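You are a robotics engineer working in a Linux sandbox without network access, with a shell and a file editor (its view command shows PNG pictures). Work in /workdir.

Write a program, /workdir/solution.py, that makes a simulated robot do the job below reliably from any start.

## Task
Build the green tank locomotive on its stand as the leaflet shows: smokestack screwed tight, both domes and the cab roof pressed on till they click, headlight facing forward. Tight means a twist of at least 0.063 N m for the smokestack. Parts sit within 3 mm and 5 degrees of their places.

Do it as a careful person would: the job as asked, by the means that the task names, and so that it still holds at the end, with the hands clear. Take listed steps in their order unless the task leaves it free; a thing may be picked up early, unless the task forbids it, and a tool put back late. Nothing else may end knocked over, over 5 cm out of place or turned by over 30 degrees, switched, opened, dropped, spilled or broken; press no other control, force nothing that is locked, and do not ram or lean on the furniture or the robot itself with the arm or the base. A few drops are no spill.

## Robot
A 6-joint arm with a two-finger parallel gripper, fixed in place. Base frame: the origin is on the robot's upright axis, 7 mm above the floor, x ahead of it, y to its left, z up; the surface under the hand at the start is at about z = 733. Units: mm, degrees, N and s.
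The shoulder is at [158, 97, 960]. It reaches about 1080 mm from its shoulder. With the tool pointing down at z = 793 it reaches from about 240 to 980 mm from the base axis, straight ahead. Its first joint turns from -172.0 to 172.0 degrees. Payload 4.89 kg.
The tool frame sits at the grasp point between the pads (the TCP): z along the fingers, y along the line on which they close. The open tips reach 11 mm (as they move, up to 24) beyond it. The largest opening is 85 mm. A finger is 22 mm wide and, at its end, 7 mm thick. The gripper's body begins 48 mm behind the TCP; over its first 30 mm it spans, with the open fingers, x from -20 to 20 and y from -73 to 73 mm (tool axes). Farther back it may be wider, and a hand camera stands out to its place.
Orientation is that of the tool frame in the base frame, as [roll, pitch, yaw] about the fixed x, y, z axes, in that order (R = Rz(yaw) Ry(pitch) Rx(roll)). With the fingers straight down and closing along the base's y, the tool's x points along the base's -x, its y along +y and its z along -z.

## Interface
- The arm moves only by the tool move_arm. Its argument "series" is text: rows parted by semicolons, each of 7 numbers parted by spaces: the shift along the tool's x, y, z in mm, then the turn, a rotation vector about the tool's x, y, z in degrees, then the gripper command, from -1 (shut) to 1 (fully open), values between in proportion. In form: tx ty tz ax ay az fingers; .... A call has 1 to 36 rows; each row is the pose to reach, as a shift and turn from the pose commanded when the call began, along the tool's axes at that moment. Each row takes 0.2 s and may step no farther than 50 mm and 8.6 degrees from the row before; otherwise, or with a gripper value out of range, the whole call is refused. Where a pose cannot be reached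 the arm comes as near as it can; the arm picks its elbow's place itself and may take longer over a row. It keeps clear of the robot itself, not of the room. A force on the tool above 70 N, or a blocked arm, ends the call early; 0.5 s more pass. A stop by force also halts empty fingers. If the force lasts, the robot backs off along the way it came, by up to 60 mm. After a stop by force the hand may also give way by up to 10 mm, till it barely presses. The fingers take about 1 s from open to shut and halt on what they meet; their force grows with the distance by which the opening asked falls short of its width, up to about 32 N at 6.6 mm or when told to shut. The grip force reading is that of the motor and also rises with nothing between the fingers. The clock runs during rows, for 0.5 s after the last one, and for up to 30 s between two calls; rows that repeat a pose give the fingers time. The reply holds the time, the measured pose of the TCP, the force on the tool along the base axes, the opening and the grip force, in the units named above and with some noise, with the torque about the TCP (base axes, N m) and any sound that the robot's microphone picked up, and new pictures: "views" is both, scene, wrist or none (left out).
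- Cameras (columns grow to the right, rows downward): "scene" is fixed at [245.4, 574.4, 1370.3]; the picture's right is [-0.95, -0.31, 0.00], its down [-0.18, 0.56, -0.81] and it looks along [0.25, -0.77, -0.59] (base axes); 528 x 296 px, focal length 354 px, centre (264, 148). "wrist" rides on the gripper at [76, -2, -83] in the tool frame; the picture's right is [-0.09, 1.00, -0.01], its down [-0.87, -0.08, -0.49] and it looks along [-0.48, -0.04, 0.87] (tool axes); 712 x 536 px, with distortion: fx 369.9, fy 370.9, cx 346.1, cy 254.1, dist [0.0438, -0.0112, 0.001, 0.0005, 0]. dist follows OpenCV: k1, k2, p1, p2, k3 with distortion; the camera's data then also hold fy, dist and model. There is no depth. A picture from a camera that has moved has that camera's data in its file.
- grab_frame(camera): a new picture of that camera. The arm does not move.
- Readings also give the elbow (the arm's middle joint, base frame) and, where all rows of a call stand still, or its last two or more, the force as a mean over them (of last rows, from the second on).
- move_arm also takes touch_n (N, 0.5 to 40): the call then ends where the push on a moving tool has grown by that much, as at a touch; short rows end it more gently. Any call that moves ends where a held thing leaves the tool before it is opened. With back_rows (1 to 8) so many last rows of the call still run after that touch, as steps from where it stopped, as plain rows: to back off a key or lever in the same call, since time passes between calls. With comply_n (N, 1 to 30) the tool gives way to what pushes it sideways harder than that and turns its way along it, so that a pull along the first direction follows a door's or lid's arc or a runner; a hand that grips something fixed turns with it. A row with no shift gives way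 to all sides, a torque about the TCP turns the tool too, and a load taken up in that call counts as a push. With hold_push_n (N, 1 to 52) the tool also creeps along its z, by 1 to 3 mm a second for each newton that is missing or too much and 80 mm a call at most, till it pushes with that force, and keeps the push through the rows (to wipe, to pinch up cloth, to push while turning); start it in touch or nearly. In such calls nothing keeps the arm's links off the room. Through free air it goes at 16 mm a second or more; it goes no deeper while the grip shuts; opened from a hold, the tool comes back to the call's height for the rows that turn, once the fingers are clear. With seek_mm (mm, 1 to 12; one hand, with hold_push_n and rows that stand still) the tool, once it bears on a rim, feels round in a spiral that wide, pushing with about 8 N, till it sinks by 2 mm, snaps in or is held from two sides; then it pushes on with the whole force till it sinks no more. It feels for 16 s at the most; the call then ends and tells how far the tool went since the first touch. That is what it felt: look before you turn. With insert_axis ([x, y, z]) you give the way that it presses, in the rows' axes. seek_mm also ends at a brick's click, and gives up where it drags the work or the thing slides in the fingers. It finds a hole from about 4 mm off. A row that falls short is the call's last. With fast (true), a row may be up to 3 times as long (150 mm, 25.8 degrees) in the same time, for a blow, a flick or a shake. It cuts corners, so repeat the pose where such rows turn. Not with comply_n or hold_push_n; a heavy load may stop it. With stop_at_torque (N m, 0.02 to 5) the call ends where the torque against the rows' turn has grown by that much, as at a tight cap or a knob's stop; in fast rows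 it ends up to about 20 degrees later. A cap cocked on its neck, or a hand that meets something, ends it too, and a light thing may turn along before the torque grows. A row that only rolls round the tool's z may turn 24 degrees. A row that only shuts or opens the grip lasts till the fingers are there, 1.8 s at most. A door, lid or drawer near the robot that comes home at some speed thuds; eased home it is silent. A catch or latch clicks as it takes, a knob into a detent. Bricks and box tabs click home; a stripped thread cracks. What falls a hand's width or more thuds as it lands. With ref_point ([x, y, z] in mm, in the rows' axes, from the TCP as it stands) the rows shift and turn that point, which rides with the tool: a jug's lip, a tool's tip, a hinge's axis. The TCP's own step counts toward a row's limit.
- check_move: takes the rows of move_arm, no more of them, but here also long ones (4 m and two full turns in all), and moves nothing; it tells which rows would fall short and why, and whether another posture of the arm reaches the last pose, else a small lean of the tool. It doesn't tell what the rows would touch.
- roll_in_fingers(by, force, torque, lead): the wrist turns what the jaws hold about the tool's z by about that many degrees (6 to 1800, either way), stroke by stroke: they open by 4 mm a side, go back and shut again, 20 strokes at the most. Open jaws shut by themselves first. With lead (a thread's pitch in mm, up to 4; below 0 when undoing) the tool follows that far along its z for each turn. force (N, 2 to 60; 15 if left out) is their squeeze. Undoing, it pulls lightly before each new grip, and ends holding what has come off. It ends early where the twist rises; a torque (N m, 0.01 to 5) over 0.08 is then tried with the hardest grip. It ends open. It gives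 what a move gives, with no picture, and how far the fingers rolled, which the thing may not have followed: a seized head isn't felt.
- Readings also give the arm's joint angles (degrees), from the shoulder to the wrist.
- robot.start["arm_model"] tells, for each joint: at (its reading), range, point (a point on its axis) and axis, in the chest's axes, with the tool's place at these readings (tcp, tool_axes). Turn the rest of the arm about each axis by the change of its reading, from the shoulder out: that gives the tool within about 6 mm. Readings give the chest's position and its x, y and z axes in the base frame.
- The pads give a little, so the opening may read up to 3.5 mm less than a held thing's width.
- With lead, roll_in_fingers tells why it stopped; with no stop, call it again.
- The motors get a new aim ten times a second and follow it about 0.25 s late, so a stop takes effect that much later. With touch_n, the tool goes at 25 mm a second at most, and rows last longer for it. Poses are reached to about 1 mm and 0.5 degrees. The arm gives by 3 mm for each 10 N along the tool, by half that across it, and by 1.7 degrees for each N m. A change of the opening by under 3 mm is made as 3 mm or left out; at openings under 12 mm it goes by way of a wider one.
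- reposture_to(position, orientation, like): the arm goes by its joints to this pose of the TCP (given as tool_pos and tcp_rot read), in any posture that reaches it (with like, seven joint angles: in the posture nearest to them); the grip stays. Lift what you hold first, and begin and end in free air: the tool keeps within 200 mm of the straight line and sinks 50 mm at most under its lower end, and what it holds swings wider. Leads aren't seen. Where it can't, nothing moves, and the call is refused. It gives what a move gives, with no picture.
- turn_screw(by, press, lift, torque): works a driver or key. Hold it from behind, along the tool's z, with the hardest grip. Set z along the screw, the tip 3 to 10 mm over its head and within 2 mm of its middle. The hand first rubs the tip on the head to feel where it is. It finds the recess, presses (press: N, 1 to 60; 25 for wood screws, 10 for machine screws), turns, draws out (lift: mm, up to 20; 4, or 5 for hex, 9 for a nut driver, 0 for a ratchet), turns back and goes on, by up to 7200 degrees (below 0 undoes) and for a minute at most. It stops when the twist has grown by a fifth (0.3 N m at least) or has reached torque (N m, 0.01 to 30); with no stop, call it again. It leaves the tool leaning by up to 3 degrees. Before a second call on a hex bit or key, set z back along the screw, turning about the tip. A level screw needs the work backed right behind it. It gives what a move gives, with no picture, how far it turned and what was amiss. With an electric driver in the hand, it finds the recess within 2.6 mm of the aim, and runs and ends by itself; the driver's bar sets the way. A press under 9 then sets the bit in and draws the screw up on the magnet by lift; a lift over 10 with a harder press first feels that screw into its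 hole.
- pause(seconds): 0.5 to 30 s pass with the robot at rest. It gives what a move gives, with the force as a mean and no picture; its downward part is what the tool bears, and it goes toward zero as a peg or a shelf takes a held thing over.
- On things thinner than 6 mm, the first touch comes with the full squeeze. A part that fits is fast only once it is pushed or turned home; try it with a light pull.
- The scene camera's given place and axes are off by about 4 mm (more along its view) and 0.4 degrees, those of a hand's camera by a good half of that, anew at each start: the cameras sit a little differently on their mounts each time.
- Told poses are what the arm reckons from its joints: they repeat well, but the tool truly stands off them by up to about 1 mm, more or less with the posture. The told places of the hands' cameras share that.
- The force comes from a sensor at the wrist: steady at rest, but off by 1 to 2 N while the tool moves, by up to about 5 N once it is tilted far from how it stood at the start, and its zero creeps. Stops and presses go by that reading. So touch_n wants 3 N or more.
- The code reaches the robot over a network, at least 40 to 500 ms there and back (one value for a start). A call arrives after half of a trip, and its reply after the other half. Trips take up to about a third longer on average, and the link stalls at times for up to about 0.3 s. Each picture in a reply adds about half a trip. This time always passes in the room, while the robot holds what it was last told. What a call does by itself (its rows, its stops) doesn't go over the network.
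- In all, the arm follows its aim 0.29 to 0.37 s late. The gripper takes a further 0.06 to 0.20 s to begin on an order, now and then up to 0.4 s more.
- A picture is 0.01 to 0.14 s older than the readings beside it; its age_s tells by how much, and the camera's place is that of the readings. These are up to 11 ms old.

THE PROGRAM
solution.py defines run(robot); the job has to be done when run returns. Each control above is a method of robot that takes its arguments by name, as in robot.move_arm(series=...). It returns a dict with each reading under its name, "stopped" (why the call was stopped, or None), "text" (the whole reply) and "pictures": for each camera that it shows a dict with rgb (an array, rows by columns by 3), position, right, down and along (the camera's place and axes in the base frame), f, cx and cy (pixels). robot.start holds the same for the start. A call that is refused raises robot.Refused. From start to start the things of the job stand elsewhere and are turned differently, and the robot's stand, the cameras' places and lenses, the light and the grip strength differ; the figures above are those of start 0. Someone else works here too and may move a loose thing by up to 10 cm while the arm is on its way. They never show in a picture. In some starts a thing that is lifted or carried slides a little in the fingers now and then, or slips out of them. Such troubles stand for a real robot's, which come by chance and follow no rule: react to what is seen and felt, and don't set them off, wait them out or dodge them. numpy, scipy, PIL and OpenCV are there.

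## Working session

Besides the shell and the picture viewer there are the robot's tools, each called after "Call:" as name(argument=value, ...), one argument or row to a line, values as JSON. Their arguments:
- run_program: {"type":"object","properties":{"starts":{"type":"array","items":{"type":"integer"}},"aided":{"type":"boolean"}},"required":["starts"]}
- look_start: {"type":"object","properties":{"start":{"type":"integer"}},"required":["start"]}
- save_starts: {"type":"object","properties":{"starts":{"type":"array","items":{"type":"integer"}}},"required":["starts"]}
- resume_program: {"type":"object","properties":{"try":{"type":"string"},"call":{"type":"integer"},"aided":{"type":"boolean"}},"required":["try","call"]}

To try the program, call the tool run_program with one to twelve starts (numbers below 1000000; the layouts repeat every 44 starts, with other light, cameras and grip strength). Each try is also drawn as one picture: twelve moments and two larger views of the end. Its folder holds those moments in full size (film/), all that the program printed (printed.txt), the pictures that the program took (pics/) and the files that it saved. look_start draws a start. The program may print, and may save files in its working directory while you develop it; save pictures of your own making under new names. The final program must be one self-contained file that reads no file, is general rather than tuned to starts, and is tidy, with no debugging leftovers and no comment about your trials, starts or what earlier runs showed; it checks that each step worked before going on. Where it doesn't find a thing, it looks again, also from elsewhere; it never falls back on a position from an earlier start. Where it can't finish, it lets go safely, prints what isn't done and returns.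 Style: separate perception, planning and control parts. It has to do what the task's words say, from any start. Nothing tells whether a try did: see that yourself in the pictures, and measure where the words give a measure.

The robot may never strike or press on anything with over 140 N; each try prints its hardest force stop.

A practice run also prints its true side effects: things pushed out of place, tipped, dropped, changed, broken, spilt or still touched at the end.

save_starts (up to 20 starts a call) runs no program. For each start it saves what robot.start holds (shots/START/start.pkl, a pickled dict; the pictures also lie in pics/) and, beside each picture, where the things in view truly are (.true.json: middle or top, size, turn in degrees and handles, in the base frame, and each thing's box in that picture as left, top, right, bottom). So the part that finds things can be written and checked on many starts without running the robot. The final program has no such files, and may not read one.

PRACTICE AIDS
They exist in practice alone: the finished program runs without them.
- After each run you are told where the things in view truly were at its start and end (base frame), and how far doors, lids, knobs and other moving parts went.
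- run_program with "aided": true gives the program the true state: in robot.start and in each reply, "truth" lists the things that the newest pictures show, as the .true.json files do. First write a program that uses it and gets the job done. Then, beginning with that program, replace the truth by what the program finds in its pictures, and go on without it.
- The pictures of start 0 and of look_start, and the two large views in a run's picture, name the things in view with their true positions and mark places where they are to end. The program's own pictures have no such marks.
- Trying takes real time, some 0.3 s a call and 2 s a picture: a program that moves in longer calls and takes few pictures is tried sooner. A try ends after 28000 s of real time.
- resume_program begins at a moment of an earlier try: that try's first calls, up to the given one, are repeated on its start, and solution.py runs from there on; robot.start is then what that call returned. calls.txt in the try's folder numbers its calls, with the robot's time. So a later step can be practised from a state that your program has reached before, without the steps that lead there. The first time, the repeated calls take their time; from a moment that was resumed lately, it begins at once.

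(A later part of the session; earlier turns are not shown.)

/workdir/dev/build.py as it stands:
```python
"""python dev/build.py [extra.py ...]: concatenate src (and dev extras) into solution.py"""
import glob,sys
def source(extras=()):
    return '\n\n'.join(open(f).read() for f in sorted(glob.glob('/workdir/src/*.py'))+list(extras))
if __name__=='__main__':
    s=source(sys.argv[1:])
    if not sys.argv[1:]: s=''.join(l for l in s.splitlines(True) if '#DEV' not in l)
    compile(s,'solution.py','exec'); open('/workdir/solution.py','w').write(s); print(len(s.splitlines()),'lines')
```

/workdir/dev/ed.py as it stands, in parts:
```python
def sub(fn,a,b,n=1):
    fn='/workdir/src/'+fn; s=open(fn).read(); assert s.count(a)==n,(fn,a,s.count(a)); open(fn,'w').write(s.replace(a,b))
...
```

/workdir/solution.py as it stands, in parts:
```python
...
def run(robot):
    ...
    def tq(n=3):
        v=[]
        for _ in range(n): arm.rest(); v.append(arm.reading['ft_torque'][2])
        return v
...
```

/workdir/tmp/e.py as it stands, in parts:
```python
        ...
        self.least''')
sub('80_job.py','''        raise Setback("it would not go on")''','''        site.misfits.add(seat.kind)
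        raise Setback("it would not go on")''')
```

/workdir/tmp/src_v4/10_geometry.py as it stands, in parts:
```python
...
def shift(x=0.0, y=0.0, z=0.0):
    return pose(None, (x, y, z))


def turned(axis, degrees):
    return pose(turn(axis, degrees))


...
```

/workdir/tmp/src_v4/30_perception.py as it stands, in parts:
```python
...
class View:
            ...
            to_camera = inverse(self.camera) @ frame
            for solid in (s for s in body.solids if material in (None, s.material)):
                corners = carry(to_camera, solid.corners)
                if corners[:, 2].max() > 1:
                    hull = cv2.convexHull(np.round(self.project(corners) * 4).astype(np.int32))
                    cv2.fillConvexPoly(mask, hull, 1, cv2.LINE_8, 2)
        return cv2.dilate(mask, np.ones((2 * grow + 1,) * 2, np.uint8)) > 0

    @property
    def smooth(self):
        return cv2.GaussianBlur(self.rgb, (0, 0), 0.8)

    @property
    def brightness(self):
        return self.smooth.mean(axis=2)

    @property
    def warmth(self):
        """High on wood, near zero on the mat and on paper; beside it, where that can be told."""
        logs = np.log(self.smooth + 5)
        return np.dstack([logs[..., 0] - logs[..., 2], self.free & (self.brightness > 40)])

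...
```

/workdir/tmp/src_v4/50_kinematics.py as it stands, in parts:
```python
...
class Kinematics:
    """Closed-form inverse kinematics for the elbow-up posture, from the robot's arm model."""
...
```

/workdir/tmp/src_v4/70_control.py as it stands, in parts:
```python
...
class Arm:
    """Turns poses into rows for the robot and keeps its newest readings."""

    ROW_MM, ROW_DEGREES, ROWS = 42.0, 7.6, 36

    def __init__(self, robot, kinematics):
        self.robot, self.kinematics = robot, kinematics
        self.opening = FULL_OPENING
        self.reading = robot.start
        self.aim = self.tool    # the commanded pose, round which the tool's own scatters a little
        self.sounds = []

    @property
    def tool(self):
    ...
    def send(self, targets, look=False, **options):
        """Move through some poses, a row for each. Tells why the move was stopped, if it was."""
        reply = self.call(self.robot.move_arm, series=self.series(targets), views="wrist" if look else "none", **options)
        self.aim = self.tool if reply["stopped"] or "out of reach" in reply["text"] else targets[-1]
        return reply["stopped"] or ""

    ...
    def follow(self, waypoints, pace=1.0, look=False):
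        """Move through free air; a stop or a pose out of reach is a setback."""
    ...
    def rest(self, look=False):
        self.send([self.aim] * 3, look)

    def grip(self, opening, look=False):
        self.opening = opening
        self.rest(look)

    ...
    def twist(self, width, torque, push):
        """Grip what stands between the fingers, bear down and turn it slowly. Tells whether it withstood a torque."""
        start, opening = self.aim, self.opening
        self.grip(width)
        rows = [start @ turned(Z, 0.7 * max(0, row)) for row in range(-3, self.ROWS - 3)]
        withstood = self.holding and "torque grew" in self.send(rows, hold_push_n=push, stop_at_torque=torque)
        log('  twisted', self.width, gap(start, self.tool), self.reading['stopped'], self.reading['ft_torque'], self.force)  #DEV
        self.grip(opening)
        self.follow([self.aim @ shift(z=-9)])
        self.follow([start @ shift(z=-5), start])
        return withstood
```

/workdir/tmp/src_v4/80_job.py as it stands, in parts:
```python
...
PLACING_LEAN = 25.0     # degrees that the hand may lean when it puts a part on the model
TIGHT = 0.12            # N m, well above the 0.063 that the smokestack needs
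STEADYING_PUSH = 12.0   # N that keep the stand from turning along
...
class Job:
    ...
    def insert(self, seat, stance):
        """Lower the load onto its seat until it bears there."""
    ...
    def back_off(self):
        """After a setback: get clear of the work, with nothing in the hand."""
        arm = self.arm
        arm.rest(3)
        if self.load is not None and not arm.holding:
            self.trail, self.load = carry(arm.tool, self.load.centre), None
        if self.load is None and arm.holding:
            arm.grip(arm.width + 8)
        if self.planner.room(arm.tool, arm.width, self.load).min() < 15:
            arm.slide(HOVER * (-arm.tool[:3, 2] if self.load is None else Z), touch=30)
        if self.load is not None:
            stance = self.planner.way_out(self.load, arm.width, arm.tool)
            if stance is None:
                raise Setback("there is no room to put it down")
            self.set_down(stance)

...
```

Call:
resume_program(
  try="037_start36",
  call=353,
)

```text
start 36: the program ran to its end; ended at 1266 s after 70 calls; force stops 0; side effects: the hand isn't clear of tank loco stack; picture: runs/040_start36/film.png
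truly, at the start (base frame, mm): red driving wheelset middle [340.0, -431.0, 755.0], turned -13.0 degrees; red driving wheelset middle [555.0, -488.0, 755.0], turned -4.0 degrees; red driving wheelset middle [743.0, -342.0, 751.0], turned -130.0 degrees; can motor middle [722.0, -208.0, 758.0], turned -173.0 degrees; cylinder block middle [607.0, -253.0, 751.0], turned 33.0 degrees; running board middle [486.0, -227.0, 752.0], turned 39.0 degrees; side tank middle [635.0, -139.0, 754.0], turned -109.0 degrees; side tank middle [362.0, -306.0, 754.0], turned 158.0 degrees; green boiler middle [326.0, -642.0, 763.0], turned -107.0 degrees; green cab middle [96.0, -522.0, 761.0], turned 83.0 degrees; coal bunker middle [193.0, -521.0, 754.0], turned -15.0 degrees; red headlight middle [177.0, -679.0, 748.0], turned 17.0 degrees; cab roof middle [254.0, -471.0, 749.0], turned 157.0 degrees; smokestack middle [613.0, -493.0, 740.0], turned -158.0 degrees; green sand dome middle [273.0, -626.0, 749.0], turned -156.0 degrees; brass steam dome middle [134.0, -582.0, 751.0], turned 91.0 degrees
truly, at the end (base frame, mm): cylinder block middle [517.0, -406.0, 776.0], turned 44.0 degrees; running board middle [468.0, -452.0, 786.0], turned -137.0 degrees; side tank middle [452.0, -437.0, 803.0], turned -138.0 degrees; side tank middle [482.0, -470.0, 803.0], turned -136.0 degrees; green boiler middle [485.0, -435.0, 812.0], turned -138.0 degrees; green cab middle [428.0, -489.0, 812.0], turned 43.0 degrees; coal bunker middle [408.0, -508.0, 803.0], turned 43.0 degrees; cab roof middle [254.0, -471.0, 749.0], turned 157.0 degrees; smokestack middle [512.0, -411.0, 837.0], turned -113.0 degrees; brass steam dome middle [134.0, -582.0, 751.0], turned 91.0 degrees; locomotive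 frame stand middle [468.0, -452.0, 769.0], turned -137.0 degrees; tank locomotive kit board middle [436.0, -417.0, 740.0], turned -136.0 degrees; tank locomotive leaflet middle [659.0, -614.0, 866.0], turned -140.0 degrees
7.5 0 19.2  [ 0.54 22.1 ] [0.8, -1.0, 1.6] [-0.01, -0.01, -0.01] [0.07, 0.05, 0.04, 0.04] [0.01, 0.01, 0.01] 0
0 0 31.9  [ 0.32 22.4 ] [2.6, 2.2, 1.5] [0.01, 0.02, 0.02] [0.03, 0.01, 0.01, 0.0] [0.01, 0.0, 0.01] 0
0 3 31.9 stopped in row 7: the torque g [0.24 0.52] [1.9, -0.9, 2.0] [0.0, 0.02, 0.02] [0.0, 0.01, 0.01, 0.01] [-0.01, -0.01, -0.01] 0
0 6 31.3 stopped in row 7: the torque g [0.17 0.61] [1.3, -0.6, 2.2] [0.0, 0.0, 0.01] [-0.02, -0.01, 0.0, 0.0] [-0.01, -0.01, -0.02] 0
7.5 6 19.6  [ 1.61 22.  ] [0.8, 0.1, 6.8] [0.0, 0.01, 0.01] [0.07, 0.05, 0.04, 0.03] [0.01, 0.01, 0.01] 0
time_s: 1265.4
tool_pos: [511.0, -410.4, 860.9]
tcp_rot: [-179.9, -0.9, 106.8]
ft_force: [0.8, -0.4, 1.9]
ft_torque: [0.05, 0.08, -0.01]
width: 22.9
finger_force: 0.2
joint angles: [-55.0, 26.0, 0.0, 101.2, 126.4, 89.9, 18.1]
elbow: [173.0, -149.0, 1342.1]
joints allow a turn about the tool's z of: [150.0, -190.0]
chest position: [-0.2, 0.0, 959.9]
chest axes: [[1.0, 0.0, 0.0], [0.0, 1.0, 0.0], [0.0, 0.0, 1.0]]
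```

```bash
cd /workdir && grep "twisted" runs/0[23]*/log.txt | grep "row [4-7]:" | cut -c1-90; for s in 12 26 4; do grep -H "^smokestack\|^sand" runs/0[23]*_start$s/log.txt; done; cat > dev/exp_twist.py <<'E'
def log(*a): print(*a)
np.set_printoptions(precision=2,suppress=True)
def run(robot):
    arm=Arm(robot,Kinematics(robot.start)); arm.opening=arm.width; start=arm.aim; op=arm.width
    def yaws():
        T={o['name']:o for o in arm.reading.get('truth',[])}
        return [round(T[n]['yaw'],1) if n in T else None for n in('smokestack','green boiler','locomotive frame stand')]
    for w in (12,10,7.5,5,2,0):
        arm.grip(w,look=True); print('w',w,arm.width,arm.reading['finger_force'],arm.reading['ft_torque'][2],yaws()); L=[]
        for k in range(6):
            arm.send([start @ turned(Z, 3*k+0.75*j) for j in (1,2,3,4)],look=k==5); L.append(arm.reading['ft_torque'][2])
            if abs(L[-1])>0.16: arm.rest(True); break
        print('   ',L,yaws(),[s for s in arm.sounds if s]); arm.sounds.clear()
        arm.grip(op); arm.follow([arm.aim@shift(z=-5),start@shift(z=-5),start])
E
python dev/build.py dev/exp_twist.py
```

```text
runs/022_start0/log.txt:  twisted 15.7 [0.22 0.91] stopped in row 4: the torque grew by th
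runs/022_start8/log.txt:  twisted 14.8 [0.1 2.1] stopped in row 5: the torque grew by the 
runs/025_start5/log.txt:  twisted 14.3 [0.1  0.64] stopped in row 7: the torque grew by th
runs/032_start27/log.txt:  twisted 15.7 [0.22 0.32] stopped in row 7: the torque grew by t
runs/025_start12/log.txt:smokestack 0 call 302 803.5
runs/027_start12/log.txt:sand dome 0 call 85 1299.4
runs/032_start26/log.txt:smokestack 0 call 268 703.3
runs/032_start26/log.txt:sand dome 0 call 331 961.7
runs/021_start4/log.txt:smokestack 0 call 260 782.5
runs/021_start4/log.txt:sand dome 0 call 331 1083.6
runs/021_start4/log.txt:sand dome 1 call 351 1142.3
runs/021_start4/log.txt:sand dome 2 call 356 1156.3
runs/021_start4/log.txt:sand dome 3 call 361 1170.3
runs/021_start4/log.txt:sand dome 4 call 366 1184.4
runs/021_start4/log.txt:sand dome 5 call 371 1198.6
runs/021_start4/log.txt:sand dome 6 call 376 1213.0
runs/021_start4/log.txt:sand dome 7 call 381 1227.1
runs/021_start4/log.txt:sand dome 8 call 386 1241.0
runs/021_start4/log.txt:sand dome 9 call 391 1255.1
2537 lines
```

Call:
resume_program(
  try="037_start36",
  call=353,
  aided=true,
)

```text
start 36: the program ran to its end; ended at 1219 s after 50 calls; force stops 0; side effects: the hand isn't clear of tank loco stack; picture: runs/041_start36/film.png
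truly, at the start (base frame, mm): red driving wheelset middle [340.0, -431.0, 755.0], turned -13.0 degrees; red driving wheelset middle [555.0, -488.0, 755.0], turned -4.0 degrees; red driving wheelset middle [743.0, -342.0, 751.0], turned -130.0 degrees; can motor middle [722.0, -208.0, 758.0], turned -173.0 degrees; cylinder block middle [607.0, -253.0, 751.0], turned 33.0 degrees; running board middle [486.0, -227.0, 752.0], turned 39.0 degrees; side tank middle [635.0, -139.0, 754.0], turned -109.0 degrees; side tank middle [362.0, -306.0, 754.0], turned 158.0 degrees; green boiler middle [326.0, -642.0, 763.0], turned -107.0 degrees; green cab middle [96.0, -522.0, 761.0], turned 83.0 degrees; coal bunker middle [193.0, -521.0, 754.0], turned -15.0 degrees; red headlight middle [177.0, -679.0, 748.0], turned 17.0 degrees; cab roof middle [254.0, -471.0, 749.0], turned 157.0 degrees; smokestack middle [613.0, -493.0, 740.0], turned -158.0 degrees; green sand dome middle [273.0, -626.0, 749.0], turned -156.0 degrees; brass steam dome middle [134.0, -582.0, 751.0], turned 91.0 degrees
truly, at the end (base frame, mm): cylinder block middle [517.0, -406.0, 776.0], turned 43.0 degrees; running board middle [468.0, -452.0, 786.0], turned -137.0 degrees; side tank middle [452.0, -437.0, 803.0], turned -139.0 degrees; side tank middle [482.0, -470.0, 803.0], turned -136.0 degrees; green boiler middle [485.0, -435.0, 812.0], turned -138.0 degrees; green cab middle [428.0, -488.0, 812.0], turned 43.0 degrees; coal bunker middle [408.0, -508.0, 803.0], turned 43.0 degrees; cab roof middle [254.0, -471.0, 749.0], turned 157.0 degrees; smokestack middle [512.0, -411.0, 837.0], turned -112.0 degrees; brass steam dome middle [134.0, -582.0, 751.0], turned 91.0 degrees; locomotive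 frame stand middle [468.0, -452.0, 769.0], turned -137.0 degrees; tank locomotive kit board middle [436.0, -417.0, 740.0], turned -136.0 degrees; tank locomotive leaflet middle [659.0, -614.0, 866.0], turned -140.0 degrees
w 12 15.1 18.4 -0.01 [-98.0, -136.0, -137.0]
    [0.04, 0.02, 0.04, 0.02, 0.07, 0.04] [-107.0, -138.0, -137.0] []
w 10 15.1 18.5 0.02 [-107.0, -138.0, -137.0]
    [0.06, 0.05, 0.09, 0.03, 0.04, 0.04] [-112.0, -138.0, -137.0] []
w 7.5 15.1 19.2 -0.02 [-112.0, -138.0, -137.0]
    [0.12, 0.11, 0.1, 0.07, 0.05, 0.03] [-113.0, -138.0, -137.0] []
w 5 15.1 25.5 0.02 [-112.0, -138.0, -137.0]
    [0.13, 0.13, 0.09, 0.07, 0.05, 0.04] [-113.0, -138.0, -137.0] []
w 2 15.1 32.0 0.02 [-113.0, -138.0, -137.0]
    [0.15, 0.16, 0.1, 0.11, 0.06, 0.0] [-113.0, -138.0, -137.0] []
w 0 15.1 31.9 0.01 [-112.0, -138.0, -137.0]
    [0.17] [-113.0, -139.0, -137.0] []
```

```bash
cd /workdir && grep -n roll_in runs/032_start27/calls.txt runs/032_start26/calls.txt; grep -h "rolled\|twisted" runs/032_start27/log.txt runs/025_start5/log.txt| cut -c1-120
```

```text
runs/032_start27/calls.txt:312:312 829.2 s roll_in_fingers
runs/032_start27/calls.txt:318:318 884.1 s roll_in_fingers
runs/032_start26/calls.txt:309:309 844.0 s roll_in_fingers
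runs/032_start26/calls.txt:315:315 889.4 s roll_in_fingers
runs/032_start26/calls.txt:321:321 939.4 s roll_in_fingers
  rolled None 480.0 [-0.09 -0.75 -0.63] 
  twisted 15.0 [ 0.5 22.5] None [-0.17, 0.06, -0.01] [-1.2  0.5 11.9]
  rolled the twist at the wrist rose to the torque asked for 436.0 [ 0.01 -1.15  3.47] 
  twisted 15.7 [0.22 0.32] stopped in row 7: the torque grew by the amount asked; the commanded pose is now the measured
  rolled None 480.0 [ 1.09 -0.46 -1.37] 
  twisted 14.3 [ 1.01 22.2 ] None [0.12, -0.08, 0.03] [-0.5  0.9 12.1]
  rolled the twist at the wrist rose to the torque asked for 393.0 [ 0.29 -0.46 -4.47] 
  twisted 14.3 [0.1  0.64] stopped in row 7: the torque grew by the amount asked; the commanded pose is now the measured
```

```bash
cd /workdir && python - <<'E'
import sys; sys.path.insert(0,'dev')
from ed import sub
sub('70_control.py','''        self.grip(width)
        rows = [start @ turned(Z, 0.7 * max(0, row)) for row in range(-3, self.ROWS - 3)]
        withstood = self.holding and "torque grew" in self.send(rows, hold_push_n=push, stop_at_torque=torque)
''','''        self.grip(width)
        if self.squeeze < self.FIRM_GRIP:
            self.grip(0)
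        push = float(np.clip(self.squeeze / 4, 1, push))
        rows = [start @ turned(Z, 0.7 * max(0, row)) for row in range(-3, self.ROWS - 3)]
        withstood = self.holding and "torque grew" in self.send(rows, hold_push_n=push, stop_at_torque=torque)
        self.aim = self.tool
''')
sub('70_control.py','''    ROW_MM, ROW_DEGREES, ROWS = 42.0, 7.6, 36
''','''    ROW_MM, ROW_DEGREES, ROWS = 42.0, 7.6, 36
    FIRM_GRIP = 35.0        # N under which the pads slip when they twist
''')
sub('70_control.py','''    @property
    def holding(self):''','''    @property
    def squeeze(self):
        return self.reading["finger_force"]

    @property
    def holding(self):''')
sub('70_control.py',"log('  twisted', self.width,","log('  twisted', self.width, self.squeeze,")
sub('80_job.py','arm.rest(3)','arm.rest()')
sub('80_job.py','TIGHT = 0.12 ','TIGHT = 0.11 ')
E
cat runs/037_start42/pics/002_wrist.json | tr -d ' \n'; echo; ls runs/037_start42/pics | grep png | head -18 | tr '\n' ' '; sed -n 1,75p src/30_perception.py; sed -n 130,265p src/40_parts.py
```

```text
{"position":[614.6,-47.2,1056.9],"right":[0.7691,0.6388,-0.0215],"down":[0.6138,-0.7288,0.3034],"along":[0.1781,-0.2466,-0.9526],"f":397.3,"cx":368.1,"cy":260.2,"fy":399.3,"dist":[0.0231,-0.0173,0.0001,-0.0001,0],"model":"radial","age_s":0.027}
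000_scene.png 000_wrist.png 002_wrist.png 004_wrist.png 007_wrist.png 009_wrist.png 012_wrist.png 014_wrist.png 017_wrist.png 019_wrist.png 022_wrist.png 024_wrist.png 027_wrist.png 029_wrist.png 032_wrist.png 034_wrist.png 038_wrist.png 041_wrist.png # ======================================================================================
# Perception: pictures, and matching a body's edges in them
# ======================================================================================

def tool_pose(reading):
    rotation = Rotation.from_euler("xyz", reading["tcp_rot"], degrees=True)
    return pose(rotation.as_matrix(), reading["tool_pos"])


def camera_pose(picture):
    axes = np.array([picture["right"], picture["down"], picture["along"]], float).T
    return pose(Rotation.from_matrix(axes).as_matrix(), picture["position"])


def sample(image, pixels, interpolation=cv2.INTER_LINEAR):
    """An image's values at a grid of (column, row) places."""
    return cv2.remap(image, np.asarray(pixels, np.float32), None, interpolation,
                     borderMode=cv2.BORDER_REPLICATE)


class View:
    """An undistorted picture, with the places of its camera and of the hand before it."""

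    def __init__(self, reading, camera="wrist", correction=np.eye(4)):
        picture = reading["pictures"][camera]
        self.lens = np.array([[picture["f"], 0, picture["cx"]],
                              [0, picture.get("fy", picture["f"]), picture["cy"]], [0, 0, 1]], float)
        self.focal = float(picture["f"])
        rgb = np.asarray(picture["rgb"], np.float32)
        self.size = np.array(rgb.shape[1::-1])
        source = cv2.initUndistortRectifyMap(
            self.lens, np.array(picture.get("dist", np.zeros(5)), float), None, self.lens,
            tuple(self.size), cv2.CV_32FC2)[0]
        self.rgb = np.clip(sample(rgb, source, cv2.INTER_CUBIC), 0, 255)
        self.told = camera_pose(picture)
        self.camera = self.told @ correction
        self.tool, self.opening = tool_pose(reading), reading["width"]
        self.hand = [(hand_body(self.opening), self.tool)] if camera == "wrist" else []
        self.filled = self.inside(source, 1)
        self.free = self.filled & ~self.cover(self.hand, 3)

    def project(self, points):
        """Pixels of points that are given in the camera's frame."""
        scaled = points[..., :2] / np.maximum(points[..., 2:], 1.0)
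        return scaled * self.lens[[0, 1], [0, 1]] + self.lens[:2, 2]

    def pixels(self, points):
        return self.project(carry(inverse(self.camera), points))

    def inside(self, pixels, margin=3):
        return ((pixels > margin) & (pixels < self.size - 1 - margin)).all(axis=-1)

    def read(self, image, points):
        """What an image of this view shows at a grid of points; nothing outside the picture."""
        image = image if image.dtype == np.int16 else np.asarray(image, np.float32)
        return cv2.remap(image, self.pixels(points).astype(np.float32), None, cv2.INTER_LINEAR,
                         borderMode=cv2.BORDER_CONSTANT)

    def shows(self, point):
        return bool(self.read(self.free, point[None, None]) > 0.99)

    def cover(self, placed, grow=0, material=None):
        """The pixels that some (body, frame) pairs hide, or just their pieces of one material."""
        mask = np.zeros(self.rgb.shape[:2], np.uint8)
        for body, frame in placed:
            to_camera = inverse(self.camera) @ frame
            for solid in (s for s in body.solids if material in (None, s.material)):
                corners = carry(to_camera, solid.corners)
                if corners[:, 2].max() > 1:
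                    hull = cv2.convexHull(np.round(self.project(corners) * 4).astype(np.int32))
                    cv2.fillConvexPoly(mask, hull, 1, cv2.LINE_8, 2)
        return cv2.dilate(mask, np.ones((2 * grow + 1,) * 2, np.uint8)) > 0

    @property
    def smooth(self):
class Search:
    """Explains what stands out from the empty workplace in some views as parts of the kit."""

    CELL, LAYERS, BORDER = 3.0, 19, 38

    def __init__(self, site, views):
        self.site, self.views = site, views
        self.evidence = [colour_evidence(view, site) for view in views]
        self.found = []

    def colour_score(self, body, frame, count=90):
        """A function that tells, for poses near a frame, how well a body's colours match (-1 to 1)."""
        samples = []
        for view, evidence in zip(self.views, self.evidence):
            if view.read(view.free, carry(frame, body.corners)[None]).mean() > 0.3:
                points, materials, _ = surface(body, carry(inverse(frame), view.camera[:3, 3]), count)
                clear = in_sight(view.camera[:3, 3], carry(frame, points), self.hiders(body, frame), body.radius / 4)
                if clear.mean() > 0.25:
                    samples.append((view, evidence, points[clear], materials[clear]))
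        seen = sum(view.read(view.free, carry(frame, points)[None]).mean() for view, _, points, _ in samples)

        def score(frames):
            total = np.zeros(len(frames))
            for view, evidence, points, materials in samples:
                rarity = np.bincount(materials)[materials] ** -0.5
                values = view.read(evidence, carry(frames, points))[:, np.arange(len(points)), materials]
                total += values @ rarity / rarity.sum() / SURE
            return total / max(seen, 0.8)

        return score

    def rate(self, kind, frame):
        """The part at this pose, with its merit: by its colours, its edges and its touch with the ground."""
        body = self.site.bodies[kind]
        colour = self.colour_score(body, frame, 300)(frame[None])[0]
        edges = edge_support(body, frame, self.views, self.hiders(body, frame))[0]
        points = carry(frame, body.wire)
        lowest = [(points[:, 2] - self.site.support(points + aside)).min() for aside in 2 * np.array([X, -X, Y, -Y])]
        grounded = 0.4 + 0.6 * ramp(max(min(lowest), -max(lowest)), 6, 1)
        return Thing(body, frame, kind, slack=1.5, merit=max(colour, 0) ** 0.5 * edges * grounded)

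    def explained(self, thing):
        """How large an area in the views has the colours that a thing would show."""
        total = 0.0
        for view, evidence in zip(self.views, self.evidence):
            if view.shows(thing.centre):
                points, materials, area = surface(thing.body, carry(inverse(thing.frame), view.camera[:3, 3]), 600)
                values = view.read(evidence, carry(thing.frame, points)[None])[0]
                total += area * values[np.arange(len(points)), materials].mean() / SURE
        return max(total, 1.0)

    def hiders(self, body, frame):
        centre = carry(frame, body.centre)
        return placed(thing for thing in self.site.model + self.found
                      if thing.body.distance(carry(inverse(thing.frame), centre[None]))[0] < body.radius + 50)

    def refine(self, kind, beliefs):
        """The part that fits best near any of some rough poses."""
        body = self.site.bodies[kind]
        matches = [best_pose(body, belief, self.colour_score(body, belief.frame), 7, 60) for belief in beliefs]
        fits = [Thing(body, matches[0][0], kind)]
        for belief, (frame, score) in zip(beliefs, matches):
            if score < max(0.2, *(other - 0.12 for _, other in matches)):
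                continue
            rivals = [self.rate(kind, fit_edges(body, Belief(twin, belief.spread), self.views, (3, 2, 1.2),
                                                self.hiders(body, twin)))
                      for twin in twins(kind, body, frame)
                      if twin is frame or self.colour_score(body, twin)(twin[None])[0] > 0.5 * score]
            fits.append(max(rivals, key=lambda thing: thing.merit * self.explained(thing) ** 3))
        return max(fits, key=lambda thing: thing.merit)

    def refine_freely(self, thing):
        """The part that fits best near a thing, if it may be propped up or cocked in any way."""
        body, frame = thing.body, thing.frame
        spread = (3, 3, 3, *[min(12, 250 / body.radius)] * 3)
        for _ in range(2):
            hiders, colours = self.hiders(body, frame), self.colour_score(body, frame)
            edges = edge_score(body, frame, self.views, 9, hiders)
            frame = best_pose(body, Belief(frame, spread), lambda frames: colours(frames) + 3 * edges(frames), 14, 300)[0]
        return self.rate(thing.kind, fit_edges(body, Belief(frame, spread), self.views, (2, 1.2, 0.8), hiders))

    def accept(self, thing):
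        self.found.append(thing)
        for view, evidence in zip(self.views, self.evidence):
            evidence[view.cover(placed([thing]), 1)] = 0

    def volume(self, floor):
        """The views' mean evidence in layers of cells above a floor, with an empty border round it."""
        size, inner = np.array(floor.shape[:2]), slice(self.BORDER, -self.BORDER)
        layers = np.zeros((self.LAYERS, *size + 2 * self.BORDER, len(PART_MATERIALS)), np.int16)
        for k, layer in enumerate(layers):
            points, total, seen = floor + Z * (k * self.CELL), 0, 0
            for view, evidence in zip(self.views, self.evidence):
                values = view.read(evidence, points)
                total, seen = total + values, seen + values.any(axis=2)
            layer[inner, inner] = total / np.maximum(seen, 1.3)[..., None]
        return layers

    def guesses(self, kinds, centre, half):
        """Parts at rough poses round a centre, those that would explain the most first."""
        site, frame = self.site, pose(self.site.board.frame[:3, :3], centre)
        floor = carry(frame, grid(*(np.arange(-h, h + 1, self.CELL) for h in half), 0))
        floor[..., 2] = site.support(floor)
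        volume = self.volume(floor)
        filled = volume[1:6, self.BORDER:-self.BORDER, self.BORDER:-self.BORDER].max(axis=(0, 3)) > SURE / 2
        rows, columns = np.nonzero(cv2.blur(filled.astype(np.float32), (7, 7)) > 0.15)
        strides = np.array(volume.strides) // volume.itemsize
        cells = (rows + self.BORDER) * strides[1] + (columns + self.BORDER) * strides[2]
        guesses = []
        for kind in kinds if len(cells) else ():
            for frames, points, materials, area in templates(site.bodies[kind], kind):
                steps = np.minimum(np.round(points[..., ::-1] / self.CELL).astype(int), (self.LAYERS - 1, 99, 99))
                scores = np.array([volume.take(offsets[:, None] + cells).mean(axis=0) / SURE
                                   for offsets in steps @ strides[:3] + materials])
                best = np.zeros(floor.shape[:2], np.float32)
                best[rows, columns] = scores.max(axis=0)
                peaks = (best > 0.45 * site.least_merit) & (best == cv2.dilate(best, np.ones((9, 9))))
                for k in np.flatnonzero(peaks[rows, columns]):
                    place = pose(frame[:3, :3], floor[rows[k], columns[k]]) @ frames[scores[:, k].argmax()]
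                    guesses.append(Thing(site.bodies[kind], place, kind, merit=scores[:, k].max() * area))
        return sorted(guesses, key=lambda guess: -guess.merit)

    def run(self, kinds, centre, half):
        """Find parts of these kinds; at each spot the likeliest guesses compete."""
        guesses = self.guesses(kinds, centre, half)
        while guesses:
            lead = guesses[0]
            rivals = [guess for guess in guesses if guess.merit > 0.55 * lead.merit
                      and np.linalg.norm((guess.centre - lead.centre)[:2]) < max(14, 0.7 * lead.body.radius)][:8]
            guesses = [guess for guess in guesses if guess not in rivals]
            fits = [self.refine(guess.kind, self.site.rests(guess.body, guess.frame, 5)) for guess in rivals]
            for fit in sorted(fits, key=lambda fit: -standing(self.site, fit)):
                if fit.merit > self.site.least_merit and not any(fit.overlaps(thing) for thing in self.found):
                    self.accept(fit)
                    guesses = [guess for guess in guesses if not fit.holds(guess.centre, 5)]
        return self.found
```

```bash
cd /workdir && sed -n 1,150p src/35_site.py
```

```text
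# ======================================================================================
# Perception: the workplace, from the board down to the stand and the leaflet
# ======================================================================================

NOMINAL_SURFACE, NOMINAL_SCALE = 748.0, 0.96
LEAST_MERIT = 0.33      # how well a part has to match the pictures at first, from 0 to 1


@dataclass(eq=False)
class Thing:
    """Something in the room. slack is how much farther the hand keeps from it."""
    body: Body
    frame: np.ndarray
    kind: Kind = None
    slack: float = 0.0
    merit: float = 0.0

    @property
    def centre(self):
        return carry(self.frame, self.body.centre)

    @property
    def corners(self):
        return carry(self.frame, self.body.corners)

    def holds(self, points, margin):
        """Whether points lie within a margin of the thing's bounding box."""
        local = carry(inverse(self.frame), points)
        return ((local > self.body.low - margin) & (local < self.body.high + margin)).all(axis=-1)

    def overlaps(self, other):
        """Whether one of two things lies for a good part inside the other's bounding box."""
        return any(a.holds((carry(b.frame, b.body.wire) + b.centre) / 2, 1).mean() > 0.4
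                   for a, b in ((self, other), (other, self)))


def placed(things):
    return [(thing.body, thing.frame) for thing in things]


def in_sight(eye, points, hiders, margin):
    """Whether an eye sees to within a margin of each point, past some (body, frame) pairs."""
    free = np.ones(len(points), bool)
    for body, frame in hiders:
        depths = body.cast(carry(inverse(frame), eye), unit(points - eye) @ frame[:3, :3])[0]
        free &= depths > np.linalg.norm(points - eye, axis=1) - margin
    return free


class Site:
    """All that is known of the workplace."""

    def __init__(self, frame, scale, leaflet):
        self.scale = scale
        self.stand = Thing(Body(stand_solids(), scale), frame)
        self.board = Thing(Body(board_solids(), scale, spacing=4), frame)
        self.leaflet = leaflet
        self.table = frame[2, 3] - BOARD_THICKNESS * scale
        self.bodies = {kind: Body(kind.solids, scale, 2.5 if kind in LARGEST_FIRST[:3] else 1.5)
                       for kind in LARGEST_FIRST}
        self.built = {}
        self.loose = []
        self.misfits = set()    # kinds of part that would not go on, and may have been taken the wrong way up
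        self.least_merit = LEAST_MERIT
        self.mat, self.wood = np.full(3, 5.2), np.array([0.0, -0.15, -0.55])

    @property
    def model(self):
        """The stand and all that is built on it."""
        return [self.stand, *self.built.values()]

    @property
    def things(self):
        return [self.board, self.leaflet, *self.model, *self.loose]

    @property
    def wanted(self):
        """The kinds of part that are still to be built in."""
        return [kind for kind in LARGEST_FIRST if any(seat.kind is kind and seat not in self.built for seat in LEAFLET)]

    def on_board(self, points):
        """Points in the board's frame at nominal size, and how far inside its edge they lie."""
        local = carry(inverse(self.board.frame), points) / self.scale
        return local, np.minimum(BOARD_HALF[0] - abs(local[..., 0]),
                                 BOARD_HALF[1] - abs(local[..., 1] - BOARD_Y))

    def support(self, points):
        """The height of the table, the board or the model under some points."""
        sky = points.reshape(-1, 3) * (1, 1, 0) + Z * (self.table + 200)
        depths = np.full(len(sky), 200.0)
        for thing in (self.board, *self.model):
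            near = np.flatnonzero(np.linalg.norm((sky - thing.centre)[:, :2], axis=1) < thing.body.radius)
            down = np.tile(-thing.frame[2, :3], (len(near), 1))
            depths[near] = np.minimum(depths[near], thing.body.cast(carry(inverse(thing.frame), sky[near]), down)[0])
        return (sky[:, 2] - depths).reshape(points.shape[:-1])

    def lay(self, body, frame):
        """How a body comes to lie when it is set down level at a frame and tips as the ground lets it."""
        for most in (0.2, 0.2, 0.1, 0.05, 0):
            points, centre = carry(frame, body.wire), carry(frame, body.centre)
            heights = self.support(points)
            room = points[:, 2] - heights
            if np.ptp(heights) < 1 or not most:
                return shift(z=-room.min()) @ frame
            lifts = np.column_stack([np.ones(len(points)), np.cross(points - centre, Z)[:, :2]])
            rise, *tip = linprog((1, 0, 0), -lifts, room, bounds=[(None, None), *[(-most, most)] * 2]).x
            if rise > -room.min() - 0.1:
                return shift(z=-room.min()) @ frame
            frame = nudged(frame, np.array([0, 0, rise, *tip, 0]), centre)

    def rests(self, body, frame, reach):
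        """The different ways in which a body that is set down within reach of a frame may lie."""
        frames = []
        for aside in reach * np.array([(0, 0), (1, 0), (-1, 0), (0, 1), (0, -1)]) @ self.board.frame[:3, :2].T:
            lying = shift(*-aside) @ self.lay(body, shift(*aside) @ frame)
            if all(gap(lying, other)[0] > 3 or gap(lying, other)[1] > 200 / body.radius for other in frames):
                frames.append(lying)
        level = len(frames) == 1 and gap(frames[0], frame)[1] < 0.5
        sink, lean = (0.4, 0.7) if level else (2, min(10, 200 / body.radius))
        return [Belief(lying, (3, 3, sink, lean, lean, min(14, 300 / body.radius))) for lying in frames]

    def host(self, seat):
        return next(thing for thing in self.model if thing.kind is seat.host)

    def carries(self, seat):
        """Whether another part is built on the one in this seat."""
        return any(other.host is seat.kind for other in self.built)

    def place(self, seat):
        return self.host(seat).frame @ shift(*np.multiply(seat.place, self.scale))

    def put(self, seat):
        """Note that a part now sits on its seat, yet to be fastened."""
        self.built[seat] = Thing(self.bodies[seat.kind], shift(z=seat.proud) @ self.place(seat), seat.kind)

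    def remove(self, part):
        self.loose = [thing for thing in self.loose if thing is not part]
        self.built = {seat: thing for seat, thing in self.built.items() if thing is not part}

    def move_model(self, frame):
        change = frame @ np.linalg.inv(self.stand.frame)
        for thing in self.model:
            thing.frame = change @ thing.frame


def find_board(views):
    """The rough pose of the pale board on the wooden table, with y toward the robot; or None."""
    cell = 6.0
    plane = grid(np.arange(-350, 1300, cell), np.arange(-1200, 1200, cell), NOMINAL_SURFACE)
    wood = mat = np.zeros(plane.shape[:2], np.float32)
```

```bash
cd /workdir && echo "ATTEMPTS=4" > dev/exp_few.py && python dev/build.py dev/record.py dev/exp_few.py && cat dev/rep.py
```

```text
2597 lines
"""python dev/rep.py prefix..: the notable lines of the logs"""
import sys,re,glob,numpy as np
np.set_printoptions(precision=1,suppress=True,linewidth=200)
def nums(l): return np.array(list(map(float,re.findall(r'-?\d+\.\d*(?:e[-+]\d+)?',l))))
for f in sorted(sum([glob.glob(f'/workdir/runs/{p}*/log.txt') for p in sys.argv[1:]],[])):
    L=open(f).read().splitlines(); print('==',f.split('/')[3],L[0],L[-1]); out=[]; seat=''; low=[]
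    def flush():
        global out
        if out: print(' ',seat,':',' | '.join(out))
        out=[]
    for l in L[1:]:
        w=l.split()[0] if l.split() else ''
        if w not in('lowered','pushed') and low:
            if len(low)>1: out.append('low '+' '.join(str(v).replace('  ',' ') for v in low))
            low=[]
        if ' call ' in l: flush(); seat=l.rsplit(' ',1)[0].replace(' call ','@')
        elif w=='found': print('  found',l.count('(')) if l.count('(')!=16 else 0
        elif w in('lowered','pushed'): low.append(nums(l)[:3])
        elif w in('SETBACK','REASSESS','undo') or 'REFUSED' in l or 'Error' in l or 'File' in l: out.append(l.strip()[:140])
        elif w=='heading': out.append(l.strip())
        elif w=='regrasp': out.append('regrasp')
        elif w=='hand' and l.rstrip().endswith(('SUNK','SLID')): n=nums(l); out.append(f'{l.split()[-1]} {n[[6,8,10]]} {n[12:].round(2).tolist()}')
        elif w=='model':
            n=nums(l)
            if np.hypot(*n[:2])>0.8 or abs(n[2])>0.6 or n[3]<0.48: out.append(f'model {n[:3]} {n[3]}') if not(out and out[-1].startswith('model')) else 0
        elif w=='seated' and nums(l)[2]<0.48: out.append(l.strip())
        elif w=='located' and nums(l)[0]<0.42: out.append(l.strip())
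        elif w=='rolled': out.append('rolled '+('T' if 'rose' in l else '')+str(nums(l)[0]))
        elif w=='twisted': out.append('tw '+('T' if 'grew' in l else '')+str(nums(l)[2]))
        elif w.isupper() and w!='END': out.append(l.strip()[:140])
    flush()
```

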